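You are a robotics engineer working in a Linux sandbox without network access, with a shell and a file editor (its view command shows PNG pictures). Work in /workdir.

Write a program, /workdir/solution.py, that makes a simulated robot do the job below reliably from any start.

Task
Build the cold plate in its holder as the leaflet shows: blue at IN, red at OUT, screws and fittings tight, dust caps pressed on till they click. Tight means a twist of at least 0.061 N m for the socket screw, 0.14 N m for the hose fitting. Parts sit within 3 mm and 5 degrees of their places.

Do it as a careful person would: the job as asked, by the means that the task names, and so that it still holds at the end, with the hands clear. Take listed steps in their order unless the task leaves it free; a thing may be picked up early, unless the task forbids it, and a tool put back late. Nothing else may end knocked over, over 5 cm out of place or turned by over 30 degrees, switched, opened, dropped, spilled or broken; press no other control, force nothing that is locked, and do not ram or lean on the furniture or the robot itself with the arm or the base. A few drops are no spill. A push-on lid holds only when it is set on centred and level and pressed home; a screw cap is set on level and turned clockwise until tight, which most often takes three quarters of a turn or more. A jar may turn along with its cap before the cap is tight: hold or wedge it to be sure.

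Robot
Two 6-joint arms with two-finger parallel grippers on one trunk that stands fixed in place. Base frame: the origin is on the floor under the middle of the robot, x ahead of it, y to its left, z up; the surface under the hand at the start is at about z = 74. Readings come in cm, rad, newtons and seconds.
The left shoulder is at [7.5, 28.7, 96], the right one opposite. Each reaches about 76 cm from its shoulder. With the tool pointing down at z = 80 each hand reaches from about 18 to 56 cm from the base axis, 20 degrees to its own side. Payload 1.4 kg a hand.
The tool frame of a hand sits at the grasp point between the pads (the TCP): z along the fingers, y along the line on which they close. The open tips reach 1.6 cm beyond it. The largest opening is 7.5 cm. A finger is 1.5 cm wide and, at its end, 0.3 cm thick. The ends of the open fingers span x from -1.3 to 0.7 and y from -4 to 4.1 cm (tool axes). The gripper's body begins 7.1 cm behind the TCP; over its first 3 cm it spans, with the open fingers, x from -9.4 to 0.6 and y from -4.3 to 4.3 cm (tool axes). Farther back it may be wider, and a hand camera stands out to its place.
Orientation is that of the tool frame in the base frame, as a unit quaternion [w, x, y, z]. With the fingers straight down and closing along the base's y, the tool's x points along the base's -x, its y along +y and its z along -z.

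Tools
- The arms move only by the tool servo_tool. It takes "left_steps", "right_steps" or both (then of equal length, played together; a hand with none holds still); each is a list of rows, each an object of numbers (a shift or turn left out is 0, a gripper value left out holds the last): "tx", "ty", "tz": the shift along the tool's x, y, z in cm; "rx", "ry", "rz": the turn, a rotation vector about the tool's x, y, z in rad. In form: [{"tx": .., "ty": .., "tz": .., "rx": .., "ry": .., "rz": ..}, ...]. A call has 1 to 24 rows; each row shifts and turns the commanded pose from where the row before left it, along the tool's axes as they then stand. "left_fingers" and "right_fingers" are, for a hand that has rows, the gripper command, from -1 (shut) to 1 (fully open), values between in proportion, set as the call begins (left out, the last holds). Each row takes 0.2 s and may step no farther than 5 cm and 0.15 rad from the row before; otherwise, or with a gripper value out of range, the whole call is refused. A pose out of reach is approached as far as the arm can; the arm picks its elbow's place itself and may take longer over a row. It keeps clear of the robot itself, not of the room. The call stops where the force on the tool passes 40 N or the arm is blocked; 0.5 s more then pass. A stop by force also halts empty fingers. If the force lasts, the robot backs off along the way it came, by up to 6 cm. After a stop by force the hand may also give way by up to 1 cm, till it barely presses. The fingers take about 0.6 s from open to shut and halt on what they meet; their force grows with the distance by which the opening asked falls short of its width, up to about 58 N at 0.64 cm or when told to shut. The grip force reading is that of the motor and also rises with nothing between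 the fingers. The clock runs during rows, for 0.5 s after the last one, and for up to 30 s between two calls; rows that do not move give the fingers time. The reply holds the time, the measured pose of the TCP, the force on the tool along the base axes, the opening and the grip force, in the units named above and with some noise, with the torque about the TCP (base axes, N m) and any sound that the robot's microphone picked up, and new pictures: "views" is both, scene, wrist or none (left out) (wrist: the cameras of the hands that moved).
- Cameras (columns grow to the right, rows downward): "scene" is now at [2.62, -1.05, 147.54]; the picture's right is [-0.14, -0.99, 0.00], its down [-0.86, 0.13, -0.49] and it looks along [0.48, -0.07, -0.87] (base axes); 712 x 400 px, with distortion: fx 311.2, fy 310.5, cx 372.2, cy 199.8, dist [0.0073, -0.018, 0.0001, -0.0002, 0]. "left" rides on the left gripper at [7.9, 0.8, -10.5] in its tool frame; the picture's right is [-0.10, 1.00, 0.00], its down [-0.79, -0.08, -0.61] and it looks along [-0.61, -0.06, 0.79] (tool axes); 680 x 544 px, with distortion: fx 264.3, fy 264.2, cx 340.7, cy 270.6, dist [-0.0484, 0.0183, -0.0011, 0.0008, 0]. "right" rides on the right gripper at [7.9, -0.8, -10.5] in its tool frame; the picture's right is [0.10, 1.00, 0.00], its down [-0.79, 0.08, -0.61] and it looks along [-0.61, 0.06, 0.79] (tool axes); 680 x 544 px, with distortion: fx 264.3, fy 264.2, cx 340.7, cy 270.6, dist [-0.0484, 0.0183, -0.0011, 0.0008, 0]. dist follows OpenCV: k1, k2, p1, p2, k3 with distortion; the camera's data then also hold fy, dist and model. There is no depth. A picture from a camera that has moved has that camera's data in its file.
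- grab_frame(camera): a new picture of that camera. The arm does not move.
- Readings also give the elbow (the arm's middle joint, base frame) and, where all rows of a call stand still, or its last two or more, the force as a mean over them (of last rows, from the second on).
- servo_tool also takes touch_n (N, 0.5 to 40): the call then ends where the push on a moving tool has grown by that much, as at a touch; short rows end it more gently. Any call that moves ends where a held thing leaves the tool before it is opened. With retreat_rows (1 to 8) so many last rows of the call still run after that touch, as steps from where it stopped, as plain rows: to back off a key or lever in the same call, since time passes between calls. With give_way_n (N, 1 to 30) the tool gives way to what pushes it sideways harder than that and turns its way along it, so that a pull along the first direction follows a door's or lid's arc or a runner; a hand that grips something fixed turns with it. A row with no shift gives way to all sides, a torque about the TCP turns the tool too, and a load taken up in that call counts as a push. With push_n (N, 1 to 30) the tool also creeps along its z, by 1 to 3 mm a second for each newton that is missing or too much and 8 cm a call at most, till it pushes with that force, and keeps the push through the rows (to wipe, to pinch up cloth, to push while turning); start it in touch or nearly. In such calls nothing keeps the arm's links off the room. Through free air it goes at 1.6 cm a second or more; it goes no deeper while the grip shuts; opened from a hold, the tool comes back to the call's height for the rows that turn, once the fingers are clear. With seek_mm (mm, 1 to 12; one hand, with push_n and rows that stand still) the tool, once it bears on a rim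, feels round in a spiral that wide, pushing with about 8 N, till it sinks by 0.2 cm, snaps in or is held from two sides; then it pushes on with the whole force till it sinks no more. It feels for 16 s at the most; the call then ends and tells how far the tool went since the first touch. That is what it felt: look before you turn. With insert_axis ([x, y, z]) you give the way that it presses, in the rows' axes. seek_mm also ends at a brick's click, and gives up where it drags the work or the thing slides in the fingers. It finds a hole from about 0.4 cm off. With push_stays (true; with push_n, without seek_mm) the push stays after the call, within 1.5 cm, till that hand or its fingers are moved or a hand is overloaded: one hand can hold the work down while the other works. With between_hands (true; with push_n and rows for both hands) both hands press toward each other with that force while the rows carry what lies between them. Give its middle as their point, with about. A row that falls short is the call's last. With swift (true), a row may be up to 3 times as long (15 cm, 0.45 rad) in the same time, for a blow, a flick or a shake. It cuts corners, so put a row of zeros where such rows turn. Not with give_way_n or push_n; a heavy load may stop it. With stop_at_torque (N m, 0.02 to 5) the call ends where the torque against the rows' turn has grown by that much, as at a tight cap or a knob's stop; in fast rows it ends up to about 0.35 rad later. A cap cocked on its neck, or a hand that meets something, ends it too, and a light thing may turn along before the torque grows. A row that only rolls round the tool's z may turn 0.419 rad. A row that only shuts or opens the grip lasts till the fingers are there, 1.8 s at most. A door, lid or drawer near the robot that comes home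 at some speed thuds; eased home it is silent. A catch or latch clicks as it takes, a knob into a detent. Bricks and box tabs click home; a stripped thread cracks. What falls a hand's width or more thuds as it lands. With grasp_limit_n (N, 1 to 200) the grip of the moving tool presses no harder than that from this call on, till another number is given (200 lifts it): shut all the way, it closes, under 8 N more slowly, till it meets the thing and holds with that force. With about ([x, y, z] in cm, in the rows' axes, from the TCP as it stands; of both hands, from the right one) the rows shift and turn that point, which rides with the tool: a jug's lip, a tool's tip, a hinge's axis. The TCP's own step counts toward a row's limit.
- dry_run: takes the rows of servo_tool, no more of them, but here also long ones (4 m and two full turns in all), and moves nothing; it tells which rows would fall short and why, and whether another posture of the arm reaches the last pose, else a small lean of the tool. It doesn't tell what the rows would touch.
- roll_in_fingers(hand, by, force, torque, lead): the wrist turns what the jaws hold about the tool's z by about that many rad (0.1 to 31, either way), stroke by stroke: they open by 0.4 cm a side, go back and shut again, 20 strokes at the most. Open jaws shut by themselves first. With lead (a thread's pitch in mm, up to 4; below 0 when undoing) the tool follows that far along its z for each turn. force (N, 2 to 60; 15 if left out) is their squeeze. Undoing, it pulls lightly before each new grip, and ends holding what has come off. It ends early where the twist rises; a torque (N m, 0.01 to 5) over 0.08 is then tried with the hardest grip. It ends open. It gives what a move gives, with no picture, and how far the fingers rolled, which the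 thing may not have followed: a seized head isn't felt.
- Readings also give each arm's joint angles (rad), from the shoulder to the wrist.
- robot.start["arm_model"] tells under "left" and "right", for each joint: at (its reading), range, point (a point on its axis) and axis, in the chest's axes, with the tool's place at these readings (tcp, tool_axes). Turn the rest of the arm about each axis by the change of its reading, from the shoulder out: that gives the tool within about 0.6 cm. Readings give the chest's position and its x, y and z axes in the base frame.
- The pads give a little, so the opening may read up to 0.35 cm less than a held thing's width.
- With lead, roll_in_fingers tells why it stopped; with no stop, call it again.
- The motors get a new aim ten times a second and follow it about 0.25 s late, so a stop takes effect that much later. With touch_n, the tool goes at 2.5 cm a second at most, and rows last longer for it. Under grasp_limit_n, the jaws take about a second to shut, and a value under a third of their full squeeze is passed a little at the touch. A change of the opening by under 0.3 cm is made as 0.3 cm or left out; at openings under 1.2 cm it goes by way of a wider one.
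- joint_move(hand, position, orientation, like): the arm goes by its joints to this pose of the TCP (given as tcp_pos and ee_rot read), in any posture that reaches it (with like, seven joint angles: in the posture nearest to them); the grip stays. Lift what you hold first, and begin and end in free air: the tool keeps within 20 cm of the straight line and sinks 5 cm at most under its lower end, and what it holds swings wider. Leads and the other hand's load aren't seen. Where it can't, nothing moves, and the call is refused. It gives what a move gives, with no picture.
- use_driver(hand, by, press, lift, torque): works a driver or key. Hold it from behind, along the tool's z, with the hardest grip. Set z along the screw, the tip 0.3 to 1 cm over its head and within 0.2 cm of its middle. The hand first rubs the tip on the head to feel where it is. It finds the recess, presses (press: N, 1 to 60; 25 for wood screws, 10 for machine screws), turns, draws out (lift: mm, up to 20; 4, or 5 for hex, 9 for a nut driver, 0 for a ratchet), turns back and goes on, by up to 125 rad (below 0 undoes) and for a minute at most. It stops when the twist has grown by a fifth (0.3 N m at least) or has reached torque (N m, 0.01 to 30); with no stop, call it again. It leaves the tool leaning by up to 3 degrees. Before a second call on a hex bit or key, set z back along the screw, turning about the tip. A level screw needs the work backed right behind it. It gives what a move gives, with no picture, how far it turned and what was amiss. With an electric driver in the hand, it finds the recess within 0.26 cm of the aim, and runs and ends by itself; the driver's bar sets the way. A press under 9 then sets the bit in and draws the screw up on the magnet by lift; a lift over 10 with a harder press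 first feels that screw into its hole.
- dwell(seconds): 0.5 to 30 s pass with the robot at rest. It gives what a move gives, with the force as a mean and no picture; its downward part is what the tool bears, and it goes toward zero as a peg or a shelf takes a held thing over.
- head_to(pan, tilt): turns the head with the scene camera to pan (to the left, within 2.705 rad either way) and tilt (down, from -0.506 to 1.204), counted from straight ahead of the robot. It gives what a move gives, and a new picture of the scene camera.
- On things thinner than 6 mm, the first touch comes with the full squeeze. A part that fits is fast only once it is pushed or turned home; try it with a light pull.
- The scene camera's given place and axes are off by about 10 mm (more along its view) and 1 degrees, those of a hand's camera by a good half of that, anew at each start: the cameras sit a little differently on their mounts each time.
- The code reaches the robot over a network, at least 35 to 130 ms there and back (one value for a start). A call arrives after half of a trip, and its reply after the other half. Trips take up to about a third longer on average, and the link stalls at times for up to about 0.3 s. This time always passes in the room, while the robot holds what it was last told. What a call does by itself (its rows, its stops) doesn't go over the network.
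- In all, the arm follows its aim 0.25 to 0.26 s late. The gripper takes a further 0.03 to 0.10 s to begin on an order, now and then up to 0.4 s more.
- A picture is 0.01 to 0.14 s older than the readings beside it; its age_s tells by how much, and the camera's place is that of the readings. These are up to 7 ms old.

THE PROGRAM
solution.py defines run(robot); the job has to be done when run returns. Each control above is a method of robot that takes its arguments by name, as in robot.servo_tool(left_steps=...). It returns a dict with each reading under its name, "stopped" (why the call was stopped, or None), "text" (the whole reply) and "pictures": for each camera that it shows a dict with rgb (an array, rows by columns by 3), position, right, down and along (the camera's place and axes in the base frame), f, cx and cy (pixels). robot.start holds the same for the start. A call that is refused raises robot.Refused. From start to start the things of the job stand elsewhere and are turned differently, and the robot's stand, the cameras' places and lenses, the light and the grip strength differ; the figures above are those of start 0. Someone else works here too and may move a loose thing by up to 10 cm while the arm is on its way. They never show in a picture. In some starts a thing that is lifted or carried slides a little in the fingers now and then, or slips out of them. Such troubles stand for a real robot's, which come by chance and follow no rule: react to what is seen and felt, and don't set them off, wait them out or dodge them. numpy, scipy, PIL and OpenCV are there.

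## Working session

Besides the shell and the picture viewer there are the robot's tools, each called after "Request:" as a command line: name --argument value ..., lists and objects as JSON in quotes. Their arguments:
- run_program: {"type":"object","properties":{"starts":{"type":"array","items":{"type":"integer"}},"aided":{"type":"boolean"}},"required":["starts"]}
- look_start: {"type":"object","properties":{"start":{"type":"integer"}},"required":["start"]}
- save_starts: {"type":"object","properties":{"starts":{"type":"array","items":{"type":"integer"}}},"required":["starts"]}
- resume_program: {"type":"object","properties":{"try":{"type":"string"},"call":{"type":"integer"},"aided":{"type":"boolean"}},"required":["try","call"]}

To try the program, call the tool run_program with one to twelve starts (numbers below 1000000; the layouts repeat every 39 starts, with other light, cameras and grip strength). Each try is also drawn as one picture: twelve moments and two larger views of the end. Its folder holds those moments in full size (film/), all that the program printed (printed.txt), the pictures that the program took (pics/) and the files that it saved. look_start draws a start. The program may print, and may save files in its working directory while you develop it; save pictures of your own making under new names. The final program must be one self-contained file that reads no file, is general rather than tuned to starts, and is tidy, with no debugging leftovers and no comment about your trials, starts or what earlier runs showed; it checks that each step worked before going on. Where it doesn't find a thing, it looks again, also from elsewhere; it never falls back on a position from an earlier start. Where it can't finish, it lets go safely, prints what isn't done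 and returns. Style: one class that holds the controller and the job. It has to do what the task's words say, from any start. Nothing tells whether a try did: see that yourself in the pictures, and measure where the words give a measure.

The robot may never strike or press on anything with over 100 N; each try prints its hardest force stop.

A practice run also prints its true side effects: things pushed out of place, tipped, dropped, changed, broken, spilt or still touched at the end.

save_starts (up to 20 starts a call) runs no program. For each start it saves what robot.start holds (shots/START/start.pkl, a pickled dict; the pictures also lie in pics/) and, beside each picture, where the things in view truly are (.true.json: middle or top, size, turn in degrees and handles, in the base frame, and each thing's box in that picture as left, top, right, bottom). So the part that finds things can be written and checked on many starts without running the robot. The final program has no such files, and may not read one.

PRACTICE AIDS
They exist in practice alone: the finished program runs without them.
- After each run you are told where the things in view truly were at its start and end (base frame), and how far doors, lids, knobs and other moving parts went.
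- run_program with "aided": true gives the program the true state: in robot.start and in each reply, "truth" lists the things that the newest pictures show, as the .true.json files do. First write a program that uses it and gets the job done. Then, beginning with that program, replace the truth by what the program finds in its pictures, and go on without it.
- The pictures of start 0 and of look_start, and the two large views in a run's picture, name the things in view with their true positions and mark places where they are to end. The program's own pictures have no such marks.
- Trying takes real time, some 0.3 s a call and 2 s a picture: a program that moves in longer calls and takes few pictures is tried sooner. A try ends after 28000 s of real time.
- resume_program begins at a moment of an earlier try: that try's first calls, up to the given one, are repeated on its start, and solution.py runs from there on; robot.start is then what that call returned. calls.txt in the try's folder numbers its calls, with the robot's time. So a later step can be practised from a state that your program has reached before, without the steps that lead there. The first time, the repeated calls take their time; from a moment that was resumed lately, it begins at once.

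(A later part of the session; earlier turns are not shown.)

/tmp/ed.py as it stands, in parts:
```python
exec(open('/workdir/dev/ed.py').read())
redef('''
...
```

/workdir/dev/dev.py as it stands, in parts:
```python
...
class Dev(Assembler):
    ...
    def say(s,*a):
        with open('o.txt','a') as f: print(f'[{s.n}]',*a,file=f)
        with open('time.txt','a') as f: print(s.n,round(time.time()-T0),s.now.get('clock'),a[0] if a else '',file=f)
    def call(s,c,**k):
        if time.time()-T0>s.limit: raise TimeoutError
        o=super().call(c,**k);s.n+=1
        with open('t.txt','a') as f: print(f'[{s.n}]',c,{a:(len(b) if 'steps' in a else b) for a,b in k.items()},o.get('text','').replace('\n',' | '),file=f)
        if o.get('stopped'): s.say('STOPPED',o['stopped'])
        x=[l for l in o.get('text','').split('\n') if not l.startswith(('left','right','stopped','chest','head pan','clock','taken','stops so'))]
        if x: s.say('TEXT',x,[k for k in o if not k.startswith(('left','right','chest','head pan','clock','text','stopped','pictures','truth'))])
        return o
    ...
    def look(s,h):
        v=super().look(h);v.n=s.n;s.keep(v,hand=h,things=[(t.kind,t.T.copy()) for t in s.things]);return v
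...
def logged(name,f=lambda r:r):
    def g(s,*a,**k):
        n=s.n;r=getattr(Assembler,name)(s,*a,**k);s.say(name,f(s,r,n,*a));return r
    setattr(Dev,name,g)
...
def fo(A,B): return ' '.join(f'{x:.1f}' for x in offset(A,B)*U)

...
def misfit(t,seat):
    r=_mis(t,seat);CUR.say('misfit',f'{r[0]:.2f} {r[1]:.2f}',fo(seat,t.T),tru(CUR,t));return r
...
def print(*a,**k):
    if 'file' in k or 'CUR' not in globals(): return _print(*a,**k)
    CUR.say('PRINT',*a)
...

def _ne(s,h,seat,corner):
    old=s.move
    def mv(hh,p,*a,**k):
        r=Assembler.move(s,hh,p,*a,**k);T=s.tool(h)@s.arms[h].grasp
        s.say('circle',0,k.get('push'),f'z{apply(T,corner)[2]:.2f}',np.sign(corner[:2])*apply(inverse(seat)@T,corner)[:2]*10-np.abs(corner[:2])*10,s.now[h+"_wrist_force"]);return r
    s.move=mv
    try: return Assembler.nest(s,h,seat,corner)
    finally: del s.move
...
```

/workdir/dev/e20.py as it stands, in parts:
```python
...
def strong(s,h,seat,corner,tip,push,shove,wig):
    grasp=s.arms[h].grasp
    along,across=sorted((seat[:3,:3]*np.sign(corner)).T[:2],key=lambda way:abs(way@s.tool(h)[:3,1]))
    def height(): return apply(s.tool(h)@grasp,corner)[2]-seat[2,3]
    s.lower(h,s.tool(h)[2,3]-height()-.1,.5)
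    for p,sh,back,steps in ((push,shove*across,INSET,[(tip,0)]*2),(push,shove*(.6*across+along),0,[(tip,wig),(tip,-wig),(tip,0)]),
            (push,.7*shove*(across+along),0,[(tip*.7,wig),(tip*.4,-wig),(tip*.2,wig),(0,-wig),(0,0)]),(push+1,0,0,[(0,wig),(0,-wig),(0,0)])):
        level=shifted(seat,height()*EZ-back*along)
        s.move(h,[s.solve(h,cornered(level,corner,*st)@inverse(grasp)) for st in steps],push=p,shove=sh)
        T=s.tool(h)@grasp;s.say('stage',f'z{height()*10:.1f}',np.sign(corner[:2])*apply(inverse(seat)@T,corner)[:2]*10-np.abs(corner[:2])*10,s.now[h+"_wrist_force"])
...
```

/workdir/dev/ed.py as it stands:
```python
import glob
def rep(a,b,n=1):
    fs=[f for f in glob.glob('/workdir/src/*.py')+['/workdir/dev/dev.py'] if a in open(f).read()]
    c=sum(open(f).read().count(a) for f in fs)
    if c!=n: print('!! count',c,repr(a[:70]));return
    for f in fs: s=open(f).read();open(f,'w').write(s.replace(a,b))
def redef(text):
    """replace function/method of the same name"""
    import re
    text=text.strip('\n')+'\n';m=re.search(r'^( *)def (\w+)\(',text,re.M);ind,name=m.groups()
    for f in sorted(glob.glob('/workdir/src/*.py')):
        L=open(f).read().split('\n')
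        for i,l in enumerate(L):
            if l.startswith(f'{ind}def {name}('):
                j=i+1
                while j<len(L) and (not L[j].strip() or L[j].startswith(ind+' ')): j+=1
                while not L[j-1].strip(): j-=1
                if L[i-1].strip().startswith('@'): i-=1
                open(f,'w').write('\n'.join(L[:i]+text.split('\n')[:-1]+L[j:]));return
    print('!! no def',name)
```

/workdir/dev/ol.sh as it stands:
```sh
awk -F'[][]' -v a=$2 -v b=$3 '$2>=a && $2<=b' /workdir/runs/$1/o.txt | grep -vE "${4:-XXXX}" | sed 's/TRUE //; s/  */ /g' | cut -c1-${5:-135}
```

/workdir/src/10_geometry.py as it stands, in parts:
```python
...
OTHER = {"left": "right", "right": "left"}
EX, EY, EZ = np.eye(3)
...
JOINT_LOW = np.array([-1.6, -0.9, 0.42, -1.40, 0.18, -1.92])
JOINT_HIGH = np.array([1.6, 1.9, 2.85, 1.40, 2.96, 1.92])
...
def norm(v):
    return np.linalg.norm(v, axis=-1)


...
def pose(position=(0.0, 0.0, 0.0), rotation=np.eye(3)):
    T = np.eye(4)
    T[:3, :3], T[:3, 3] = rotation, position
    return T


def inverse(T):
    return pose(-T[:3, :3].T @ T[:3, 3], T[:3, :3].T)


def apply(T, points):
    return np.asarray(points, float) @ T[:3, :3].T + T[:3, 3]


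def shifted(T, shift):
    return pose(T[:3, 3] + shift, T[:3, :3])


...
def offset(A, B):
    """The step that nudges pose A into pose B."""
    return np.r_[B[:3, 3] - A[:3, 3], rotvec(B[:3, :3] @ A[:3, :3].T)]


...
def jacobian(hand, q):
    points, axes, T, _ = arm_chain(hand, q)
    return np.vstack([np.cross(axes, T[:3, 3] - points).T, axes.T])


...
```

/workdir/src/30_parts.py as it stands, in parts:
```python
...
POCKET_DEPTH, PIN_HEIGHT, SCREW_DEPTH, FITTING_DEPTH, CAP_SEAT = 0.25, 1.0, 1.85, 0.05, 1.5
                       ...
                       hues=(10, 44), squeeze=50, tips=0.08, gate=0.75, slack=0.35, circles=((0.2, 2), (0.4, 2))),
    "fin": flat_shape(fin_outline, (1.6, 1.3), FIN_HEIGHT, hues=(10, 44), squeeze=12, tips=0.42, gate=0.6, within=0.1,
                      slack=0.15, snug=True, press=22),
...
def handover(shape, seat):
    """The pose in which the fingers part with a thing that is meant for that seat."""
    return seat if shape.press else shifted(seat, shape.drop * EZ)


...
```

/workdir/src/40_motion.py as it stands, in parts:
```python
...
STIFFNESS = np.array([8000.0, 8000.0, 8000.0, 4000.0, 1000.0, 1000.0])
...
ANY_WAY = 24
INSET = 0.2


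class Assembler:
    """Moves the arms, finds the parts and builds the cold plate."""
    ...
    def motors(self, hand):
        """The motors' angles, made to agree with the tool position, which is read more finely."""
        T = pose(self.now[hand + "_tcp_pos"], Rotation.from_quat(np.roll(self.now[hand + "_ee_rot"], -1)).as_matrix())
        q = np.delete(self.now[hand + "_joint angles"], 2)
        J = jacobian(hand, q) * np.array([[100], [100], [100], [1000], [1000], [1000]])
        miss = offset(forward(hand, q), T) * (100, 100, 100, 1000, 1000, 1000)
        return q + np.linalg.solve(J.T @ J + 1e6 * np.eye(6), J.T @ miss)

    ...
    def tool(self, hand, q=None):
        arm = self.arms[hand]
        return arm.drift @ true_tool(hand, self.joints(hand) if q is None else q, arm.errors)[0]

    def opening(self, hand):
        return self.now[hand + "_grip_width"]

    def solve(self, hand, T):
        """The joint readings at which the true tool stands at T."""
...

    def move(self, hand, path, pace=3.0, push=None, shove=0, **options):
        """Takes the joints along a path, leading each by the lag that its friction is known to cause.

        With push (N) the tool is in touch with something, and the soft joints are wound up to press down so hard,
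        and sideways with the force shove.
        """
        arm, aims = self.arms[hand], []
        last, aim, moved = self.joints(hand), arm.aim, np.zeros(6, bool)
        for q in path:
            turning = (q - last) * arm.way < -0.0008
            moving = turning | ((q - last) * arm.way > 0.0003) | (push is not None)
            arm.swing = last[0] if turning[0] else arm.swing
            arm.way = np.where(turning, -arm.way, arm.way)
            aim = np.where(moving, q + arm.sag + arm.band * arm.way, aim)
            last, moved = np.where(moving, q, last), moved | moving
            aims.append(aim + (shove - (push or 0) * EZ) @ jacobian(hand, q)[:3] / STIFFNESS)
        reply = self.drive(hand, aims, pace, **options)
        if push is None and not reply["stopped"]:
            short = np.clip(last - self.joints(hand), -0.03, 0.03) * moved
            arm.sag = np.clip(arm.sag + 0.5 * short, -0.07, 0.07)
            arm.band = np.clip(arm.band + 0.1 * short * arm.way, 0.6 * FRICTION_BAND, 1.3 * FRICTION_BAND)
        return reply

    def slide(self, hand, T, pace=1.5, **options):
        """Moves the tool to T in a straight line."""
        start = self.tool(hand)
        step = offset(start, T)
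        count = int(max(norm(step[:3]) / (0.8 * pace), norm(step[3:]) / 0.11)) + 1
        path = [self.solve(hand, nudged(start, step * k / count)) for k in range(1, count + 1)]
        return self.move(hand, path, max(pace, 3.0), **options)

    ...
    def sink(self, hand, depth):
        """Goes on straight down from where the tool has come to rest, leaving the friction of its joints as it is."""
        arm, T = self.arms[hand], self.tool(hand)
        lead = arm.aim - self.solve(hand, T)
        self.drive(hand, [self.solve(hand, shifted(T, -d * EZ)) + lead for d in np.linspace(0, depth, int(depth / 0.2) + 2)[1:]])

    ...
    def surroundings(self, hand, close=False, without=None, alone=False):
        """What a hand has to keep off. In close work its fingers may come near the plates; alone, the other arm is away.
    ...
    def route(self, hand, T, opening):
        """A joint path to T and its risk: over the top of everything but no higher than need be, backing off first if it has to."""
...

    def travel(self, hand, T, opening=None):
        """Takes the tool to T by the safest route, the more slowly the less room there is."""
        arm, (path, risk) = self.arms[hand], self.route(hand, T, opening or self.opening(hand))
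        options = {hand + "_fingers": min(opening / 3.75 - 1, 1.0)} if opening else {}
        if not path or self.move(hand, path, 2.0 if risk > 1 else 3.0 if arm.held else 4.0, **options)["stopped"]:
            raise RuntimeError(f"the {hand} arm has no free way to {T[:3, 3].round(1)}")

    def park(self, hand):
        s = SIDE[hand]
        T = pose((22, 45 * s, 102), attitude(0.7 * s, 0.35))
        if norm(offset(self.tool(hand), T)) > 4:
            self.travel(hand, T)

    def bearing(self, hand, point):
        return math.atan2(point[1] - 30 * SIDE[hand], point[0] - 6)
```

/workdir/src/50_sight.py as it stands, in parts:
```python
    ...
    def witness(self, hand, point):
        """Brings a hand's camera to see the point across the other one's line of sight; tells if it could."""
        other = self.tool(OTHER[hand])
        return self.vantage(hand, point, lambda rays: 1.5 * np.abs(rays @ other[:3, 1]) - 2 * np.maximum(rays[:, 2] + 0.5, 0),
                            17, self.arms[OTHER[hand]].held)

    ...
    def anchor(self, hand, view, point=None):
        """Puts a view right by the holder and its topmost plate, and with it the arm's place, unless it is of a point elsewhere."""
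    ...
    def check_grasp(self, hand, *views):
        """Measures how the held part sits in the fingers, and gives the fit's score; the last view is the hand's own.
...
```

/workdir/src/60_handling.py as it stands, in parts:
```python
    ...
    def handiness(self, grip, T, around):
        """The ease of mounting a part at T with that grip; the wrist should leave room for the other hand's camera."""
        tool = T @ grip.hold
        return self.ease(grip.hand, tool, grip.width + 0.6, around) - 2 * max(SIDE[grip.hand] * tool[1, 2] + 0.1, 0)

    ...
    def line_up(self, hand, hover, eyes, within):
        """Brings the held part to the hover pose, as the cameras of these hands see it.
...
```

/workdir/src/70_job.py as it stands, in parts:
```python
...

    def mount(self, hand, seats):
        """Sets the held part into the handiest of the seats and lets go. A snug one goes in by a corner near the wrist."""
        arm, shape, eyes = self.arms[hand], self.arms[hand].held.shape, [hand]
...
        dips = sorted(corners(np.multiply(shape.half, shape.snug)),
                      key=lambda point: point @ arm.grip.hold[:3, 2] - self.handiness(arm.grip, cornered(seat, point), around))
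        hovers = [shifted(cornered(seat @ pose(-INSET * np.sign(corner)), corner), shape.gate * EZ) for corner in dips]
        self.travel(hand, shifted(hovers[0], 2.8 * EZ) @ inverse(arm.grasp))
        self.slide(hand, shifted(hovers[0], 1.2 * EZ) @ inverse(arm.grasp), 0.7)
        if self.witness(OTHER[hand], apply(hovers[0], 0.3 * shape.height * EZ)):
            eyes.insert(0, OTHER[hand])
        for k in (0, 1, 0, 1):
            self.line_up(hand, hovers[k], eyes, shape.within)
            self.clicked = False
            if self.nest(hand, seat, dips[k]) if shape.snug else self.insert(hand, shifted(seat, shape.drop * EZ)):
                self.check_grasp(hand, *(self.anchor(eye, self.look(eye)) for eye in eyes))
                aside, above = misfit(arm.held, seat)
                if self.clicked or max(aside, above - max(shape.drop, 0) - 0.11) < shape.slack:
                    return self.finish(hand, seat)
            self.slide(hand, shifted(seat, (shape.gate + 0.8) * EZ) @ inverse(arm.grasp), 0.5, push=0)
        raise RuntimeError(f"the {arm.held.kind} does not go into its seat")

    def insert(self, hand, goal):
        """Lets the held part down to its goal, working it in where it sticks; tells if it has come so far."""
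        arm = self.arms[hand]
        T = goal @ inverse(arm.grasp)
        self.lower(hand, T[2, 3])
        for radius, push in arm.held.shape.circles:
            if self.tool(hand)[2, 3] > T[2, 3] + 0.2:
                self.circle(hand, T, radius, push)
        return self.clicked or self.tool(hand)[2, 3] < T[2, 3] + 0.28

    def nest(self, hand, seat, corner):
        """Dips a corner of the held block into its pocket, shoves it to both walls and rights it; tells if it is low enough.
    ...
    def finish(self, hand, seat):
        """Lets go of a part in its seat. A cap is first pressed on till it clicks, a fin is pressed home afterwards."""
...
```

```bash
cd /workdir && bash dev/ol.sh 045_start106 843 896 XXXX 120; python - <<'E'
import glob,re,numpy as np
for d in sorted(glob.glob('/workdir/runs/045_*')):
    out=[];on=False
    for l in open(d+'/o.txt'):
        if '] strokes' in l: on=True;m=re.search(r'strokes (\w)\w+ (\d+).* t([\d.]+)@',l);out.append([f'{m[1]}{m[2]}/{180-float(m[3]):.0f}',0,0,[]])
        if '] plan' in l:on=False
        m=re.search(r'settle (\w+) (\d+) calls \S+ \S+ (\S+)',l)
        if on and m: out[-1][1]+=int(m[2]);out[-1][2]+=1;out[-1][3].append(float(m[3]))
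    print(d[-3:],' '.join(f'{a}:{c}x{b/max(c,1):.1f},z{np.median(z or [0]):.1f}' for a,b,c,z in out))
E
```

```text
[843] CHECKPOINT tight
[843] strokes left 20 (50.20,-0.47,79.03|y-144.5 t142.8@36)
[855] settle False 10 calls -2.0 3.9 -3.1 1.2 0.2 -0.1
[855] lower -0.28 0 calls
[865] settle True 6 calls -0.8 0.6 -2.2 -0.1 0.5 0.0
[865] lower -0.19 0 calls
[876] settle True 7 calls -0.8 0.2 -2.1 -0.3 0.4 0.1
[876] lower -0.18 0 calls
[889] settle True 9 calls -0.5 1.0 -2.6 0.5 -0.1 0.1
[889] lower -0.23 0 calls
[894] settle True 1 calls 0.4 -0.0 -2.7 -0.0 0.0 -0.1
[894] lower -0.24 0 calls
103 r20/29:1x3.0,z-0.7 l21/20:11x4.9,z0.0 r23/12:3x1.3,z-1.0 l19/46:4x2.8,z0.0 l19/46:1x6.0,z3.3 r18/37:2x4.0,z-2.3
106 l16/37:3x2.3,z-1.3 l16/37:1x3.0,z1.3 l23/12:4x3.0,z0.4 l20/37:7x7.6,z-2.7 l20/37:1x10.0,z-2.9 l20/37:1x10.0,z-23.3 l20/37:1x10.0,z-2.6
107 r23/12:2x3.0,z-0.5 l23/12:4x3.2,z-0.9 r23/12:2x2.0,z0.1 l23/12:3x3.3,z-0.2 l23/12:4x3.2,z0.2 r23/12:1x5.0,z-1.0
115 r17/46:3x2.7,z-0.5 l23/12:7x2.3,z-0.6 r19/29:2x1.0,z0.6 l19/29:1x10.0,z9.9 l19/29:1x10.0,z7.1 l19/29:1x10.0,z7.5 l19/29:1x10.0,z6.5
120 r23/12:2x2.0,z-1.2 l23/12:4x2.2,z-0.6 r23/12:3x2.0,z-0.3 l23/12:3x2.7,z-0.6 l23/12:1x3.0,z1.1 l23/12:1x5.0,z1.0
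131 r23/12:3x2.0,z0.7 r23/12:1x1.0,z0.7 r23/12:1x4.0,z-1.0 r23/12:9x4.3,z-1.9 r23/12:2x1.5,z-0.4 r23/12:3x1.3,z0.0
t78 r23/12:2x3.5,z-0.4 l23/12:3x2.0,z0.5 r23/12:5x2.4,z-1.0 l21/20:4x2.8,z-1.7 l22/20:1x8.0,z-2.0 r23/12:1x1.0,z0.9
t80 l23/12:3x2.7,z0.2 l23/12:2x3.0,z-1.8 l23/12:3x1.7,z0.6 l23/12:3x1.3,z-0.1 l23/12:3x2.7,z0.0 l23/12:1x1.0,z1.2
t81 r23/12:2x3.0,z0.2 l23/12:2x2.5,z0.1 r23/12:1x4.0,z-1.0 l23/12:1x2.0,z-0.9 l23/12:2x3.0,z1.1
t86 l19/37:10x3.1,z-1.6 l23/12:1x1.0,z-0.8 l23/12:2x2.5,z-1.0 l23/12:6x4.2,z-1.4 l23/12:3x3.0,z1.6 l22/20:5x9.8,z-4.3
t88 
t89 r17/37:5x3.8,z-1.1 l22/20:1x4.0,z-1.2 r21/20:1x1.0,z-1.7 l17/29:3x2.3,z-1.1 l18/29:1x4.0,z-0.9
```

```bash
cd /workdir && cat > /tmp/e.py <<'E'
exec(open('/workdir/dev/ed.py').read())
import re
def cut(name):
    for f in glob.glob('/workdir/src/*.py'):
        s=open(f).read();m=re.search(r'^( *)def '+name+r'\(.*?\n(?=\n+\1(def |#|@))',s,re.S|re.M)
        if m: open(f,'w').write(s[:m.start()]+s[m.end():].lstrip('\n'));return
    print('no',name)
cut('cornered');cut('nest')
rep("INSET = 0.2\n","")
redef('''
    def mount(self, hand, seats):
        """Sets the held part into the handiest of the seats and lets go."""
        arm, shape, eyes = self.arms[hand], self.arms[hand].held.shape, [hand]
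        around = self.surroundings(hand, close=True, alone=True)
        seat = max(seats, key=lambda T: self.handiness(arm.grip, handover(shape, T), around))
        hover = shifted(seat, shape.gate * EZ)
        self.travel(hand, shifted(hover, 2.8 * EZ) @ inverse(arm.grasp))
        self.slide(hand, shifted(hover, 1.2 * EZ) @ inverse(arm.grasp), 0.7)
        if self.witness(OTHER[hand], apply(hover, 0.3 * shape.height * EZ)):
            eyes.insert(0, OTHER[hand])
        for _ in range(4):
            self.line_up(hand, hover, eyes, shape.within)
            self.clicked = False
            if self.peck(hand, seat) if shape.snug else self.insert(hand, shifted(seat, shape.drop * EZ)):
                self.check_grasp(hand, *(self.anchor(eye, self.look(eye)) for eye in eyes))
                aside, above = misfit(arm.held, seat)
                if self.clicked or max(aside, above - max(shape.drop, 0) - 0.11) < shape.slack:
                    return self.finish(hand, seat)
            self.slide(hand, shifted(hover, 0.8 * EZ) @ inverse(arm.grasp), 0.5, push=0)
        raise RuntimeError(f"the {arm.held.kind} does not go into its seat")

    def peck(self, hand, seat):
        """Sets a snug part down lightly, again and again with a bettered aim, until it lands in its pocket; tells if it has."""
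        grasp, bias = self.arms[hand].grasp, -0.05 * EZ
        for _ in range(12):
            self.move(hand, self.descent(hand, shifted(seat, bias) @ inverse(grasp)), push=0)
            miss = offset(seat, self.tool(hand) @ grasp)[:3] - POCKET_DEPTH * EZ
            if norm(miss[:2]) < 0.06 and miss[2] < 0.06:
                self.sink(hand, 0.6)
                return True
            bias = bias - 0.4 * miss
        return False
''')
redef('''
    def descent(self, hand, T):
        """The joint path of a short stroke down to T, which every joint begins from the same side each time."""
        path = [self.solve(hand, shifted(T, height * EZ)) for height in (0.6, 0.3, 0)]
        return [path[0] - 0.005 * np.where(np.abs(path[2] - path[0]) > 0.0006, np.sign(path[2] - path[0]), 1)] + path

    def settle(self, hand, T, within=0.06, point=(0.0, 0.0, 0.0), span=3.0):
        """Comes down to T again and again, until a point of the tool lands within so many cm of its place.

        A turn about the vertical counts with the lever span.
        """
        path = self.descent(hand, T)
        for attempt in range(10):
            if attempt % 3 == 0 and np.abs(self.arms[hand].sag).max() > 0.035:
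                self.reset_aim(hand)
            self.move(hand, path)
            miss = offset(self.tool(hand) @ pose(point), T @ pose(point))
            if norm(miss * (1, 1, 0.3, 1, 1, span)) < within * (1 + 0.1 * attempt):
                return True
        return False
'''.replace("    def descent","    def settle(): pass\n    def descent"))
rep("    def settle(): pass\n","")
rep('''    def move(self, hand, path, pace=3.0, push=None, shove=0, **options):''','''    def reset_aim(self, hand):
        """Makes the commanded pose the present one, for the robot alters it unannounced where a row falls short."""
        self.arms[hand].aim, self.arms[hand].sag = self.motors(hand), np.zeros(6)
        with contextlib.suppress(self.robot.Refused):
            self.call("joint_move", hand=hand, position=self.now[hand + "_tcp_pos"], orientation=self.now[hand + "_ee_rot"],
                      like=self.now[hand + "_joint angles"])

    def move(self, hand, path, pace=3.0, push=None, **options):''')
rep("""wound up to press down so hard,
        and sideways with the force shove.
""","""wound up to press down so hard.
""")
rep("aims.append(aim + (shove - (push or 0) * EZ) @ jacobian(hand, q)[:3] / STIFFNESS)","aims.append(np.clip(aim - (push or 0) * jacobian(hand, q)[2] / STIFFNESS, JOINT_LOW - 0.05, JOINT_HIGH + 0.05))")
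rep("arm.sag = np.clip(arm.sag + 0.5 * short, -0.07, 0.07)","arm.sag = np.clip(arm.sag + 0.5 * short, -0.05, 0.05)")
redef('''
    def travel(self, hand, T, opening=None):
        """Takes the tool to T by the safest route, the more slowly the less room there is."""
        arm, options = self.arms[hand], {hand + "_fingers": min(opening / 3.75 - 1, 1.0)} if opening else {}
        for _ in range(2):
            path, risk = self.route(hand, T, opening or self.opening(hand))
            if not path or self.move(hand, path, 2.0 if risk > 1 else 3.0 if arm.held else 4.0, **options)["stopped"]:
                break
            if np.abs(arm.aim - self.motors(hand)).max() > 0.05:
                self.reset_aim(hand)
            if norm(offset(self.tool(hand), self.tool(hand, path[-1])) * (1, 1, 1, 10, 10, 10)) < 2.5:
                return
        raise RuntimeError(f"the {hand} arm has no free way to {T[:3, 3].round(1)}")
''')
rep("hues=(10, 44), squeeze=12, tips=0.42, gate=0.6, within=0.1,","hues=(10, 44), squeeze=25, tips=0.42, gate=0.7, within=0.15,")
s=open('/workdir/dev/dev.py').read();s=s[:s.index('def _ne(')]+'''
logged('peck',lambda s,r,n,h,seat:f'{r} {s.n-n} calls {fo(seat,s.tool(h)@s.arms[h].grasp)}')
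def _ra(s,h):
    a=s.arms[h];x=(a.aim-s.motors(h))*1000;g=a.sag*1000;T=s.tool(h);n=s.n;Assembler.reset_aim(s,h);s.say('RESET',h,s.n-n,x.astype(int),g.astype(int),fo(T,s.tool(h)))
Dev.reset_aim=_ra
''';open('/workdir/dev/dev.py','w').write(s)
E
python /tmp/e.py; bash dev/ol.sh 045_start88 856 1005 'survey|inspect screw False|find True' 165 | head -40
```

```text
[860] SEATED screw False [0.18, 0.17, 0.14, 0.24] d[-40.39 0.59 0.5 ] y-101.0 t0 z[75.5, 78.2]
[873] inspect red fitting True 0.80 s0.0 (65.58,-22.82,75.08|y157.4 t88.8@157) d[-0.65 4. -0.18] y-113.0 t90 z[73.6, 76.6]
[878] inspect screw True 0.70 s0.4 (61.24,7.44,74.20|y154.9 t85.3@155) d[ 0.49 -5.25 4.87] y-131.0 t63 z[73.6, 75.9]
[878] plan screw (61.24,7.44,74.20|y154.9 t85.3@155) left way25 lean36 m4.88 f0.4 VIA (45.36,40.01,74.22|y120.1 t85.4@120)
[883] settle True 2 calls 0.7 -1.0 1.7 -0.3 -0.0 -0.1
[884] find False 0.32 (61.77,7.32,74.19|y155.6 t85.3@156)
[884] take False w2.08
[888] inspect screw True 0.68 s-0.4 (59.22,10.02,74.33|y-88.8 t85.1@-89) d[ 8.34 -11.92 3.58] y-131.0 t63 z[73.6, 75.9]
[888] plan screw (59.22,10.02,74.33|y-88.8 t85.1@-89) left way33 lean39 m2.42 f2.8 VIA (44.01,37.34,74.22|y-59.8 t85.4@-60)
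[890] find False 0.00 (59.22,10.02,74.33|y-88.8 t85.1@-89)
[890] take False w5.36
[894] inspect screw True 0.69 s-0.2 (59.34,10.26,74.32|y-91.2 t85.7@-92) d[ 7.78 -14.28 3.8 ] y-131.0 t63 z[73.6, 75.9]
[894] plan screw (59.34,10.26,74.32|y-91.2 t85.7@-92) right way33 lean45 m1.44 f2.8 VIA (36.51,-32.66,74.22|y-59.8 t85.4@-60)
[898] find False 0.00 (59.34,10.26,74.32|y-91.2 t85.7@-92)
[898] take False w5.4
[935] inspect screw True 0.68 s-0.6 (59.23,9.98,74.35|y-89.4 t84.8@-90) d[ 8.39 -11.49 3.29] y-131.0 t63 z[73.6, 75.9]
[935] plan screw (59.23,9.98,74.35|y-89.4 t84.8@-90) left way31 lean28 m1.33 f1.7 VIA (39.33,37.47,74.22|y-74.8 t85.4@-75)
[939] settle True 1 calls -1.6 -1.2 -0.6 0.1 0.3 -0.1
[940] find False 0.24 (59.38,10.31,74.32|y-90.0 t84.8@-90)
[940] take False w4.88
[944] inspect screw True 0.46 s0.3 (58.95,7.64,74.87|y95.6 t86.0@95) d[ 12.52 -14.99 -1.61] y-131.0 t63 z[73.6, 75.9]
[944] plan screw (58.95,7.64,74.87|y95.6 t86.0@95) right way38 lean48 m1.18 f2.8 VIA (36.23,2.72,74.22|y45.0 t85.4@45)
[948] find False 0.00 (58.95,7.64,74.87|y95.6 t86.0@95)
[948] take False w5.4
[985] inspect screw True 0.71 s-0.7 (59.20,9.98,74.34|y-88.7 t84.7@-89) d[ 8.46 -11.53 3.39] y-131.0 t63 z[73.6, 75.9]
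[985] plan screw (59.20,9.98,74.34|y-88.7 t84.7@-89) left way33 lean48 m-0.28 f2.8 VIA (44.01,39.84,74.22|y-59.8 t85.4@-60)
[987] find False 0.00 (59.20,9.98,74.34|y-88.7 t84.7@-89)
[987] take False w5.36
[991] inspect screw True 0.65 s-0.2 (59.39,10.20,74.31|y-93.1 t85.3@-94) d[ 7.81 -13.74 3.79] y-131.0 t63 z[73.6, 75.9]
[991] plan screw (59.39,10.20,74.31|y-93.1 t85.3@-94) left way71 lean36 m-1.39 f2.4 VIA (52.53,24.98,74.22|y-104.8 t85.4@-105)
[995] settle True 1 calls -0.3 0.3 1.6 0.1 -0.2 -0.1
[997] settle True 1 calls -0.3 0.6 0.7 -0.0 0.2 -0.1
[1000] lower -0.11 3 calls
[1003] take False w4.8
```

```bash
cd /workdir; wc -l src/*.py; ls runs | tail -5
```

```text
    11 src/00_head.py
   214 src/10_geometry.py
   251 src/20_vision.py
   302 src/30_parts.py
   259 src/40_motion.py
   206 src/50_sight.py
   147 src/55_survey.py
   199 src/60_handling.py
   273 src/70_job.py
  1862 total
046_start131
046_start80
046_start81
046_start86
047_start106
```

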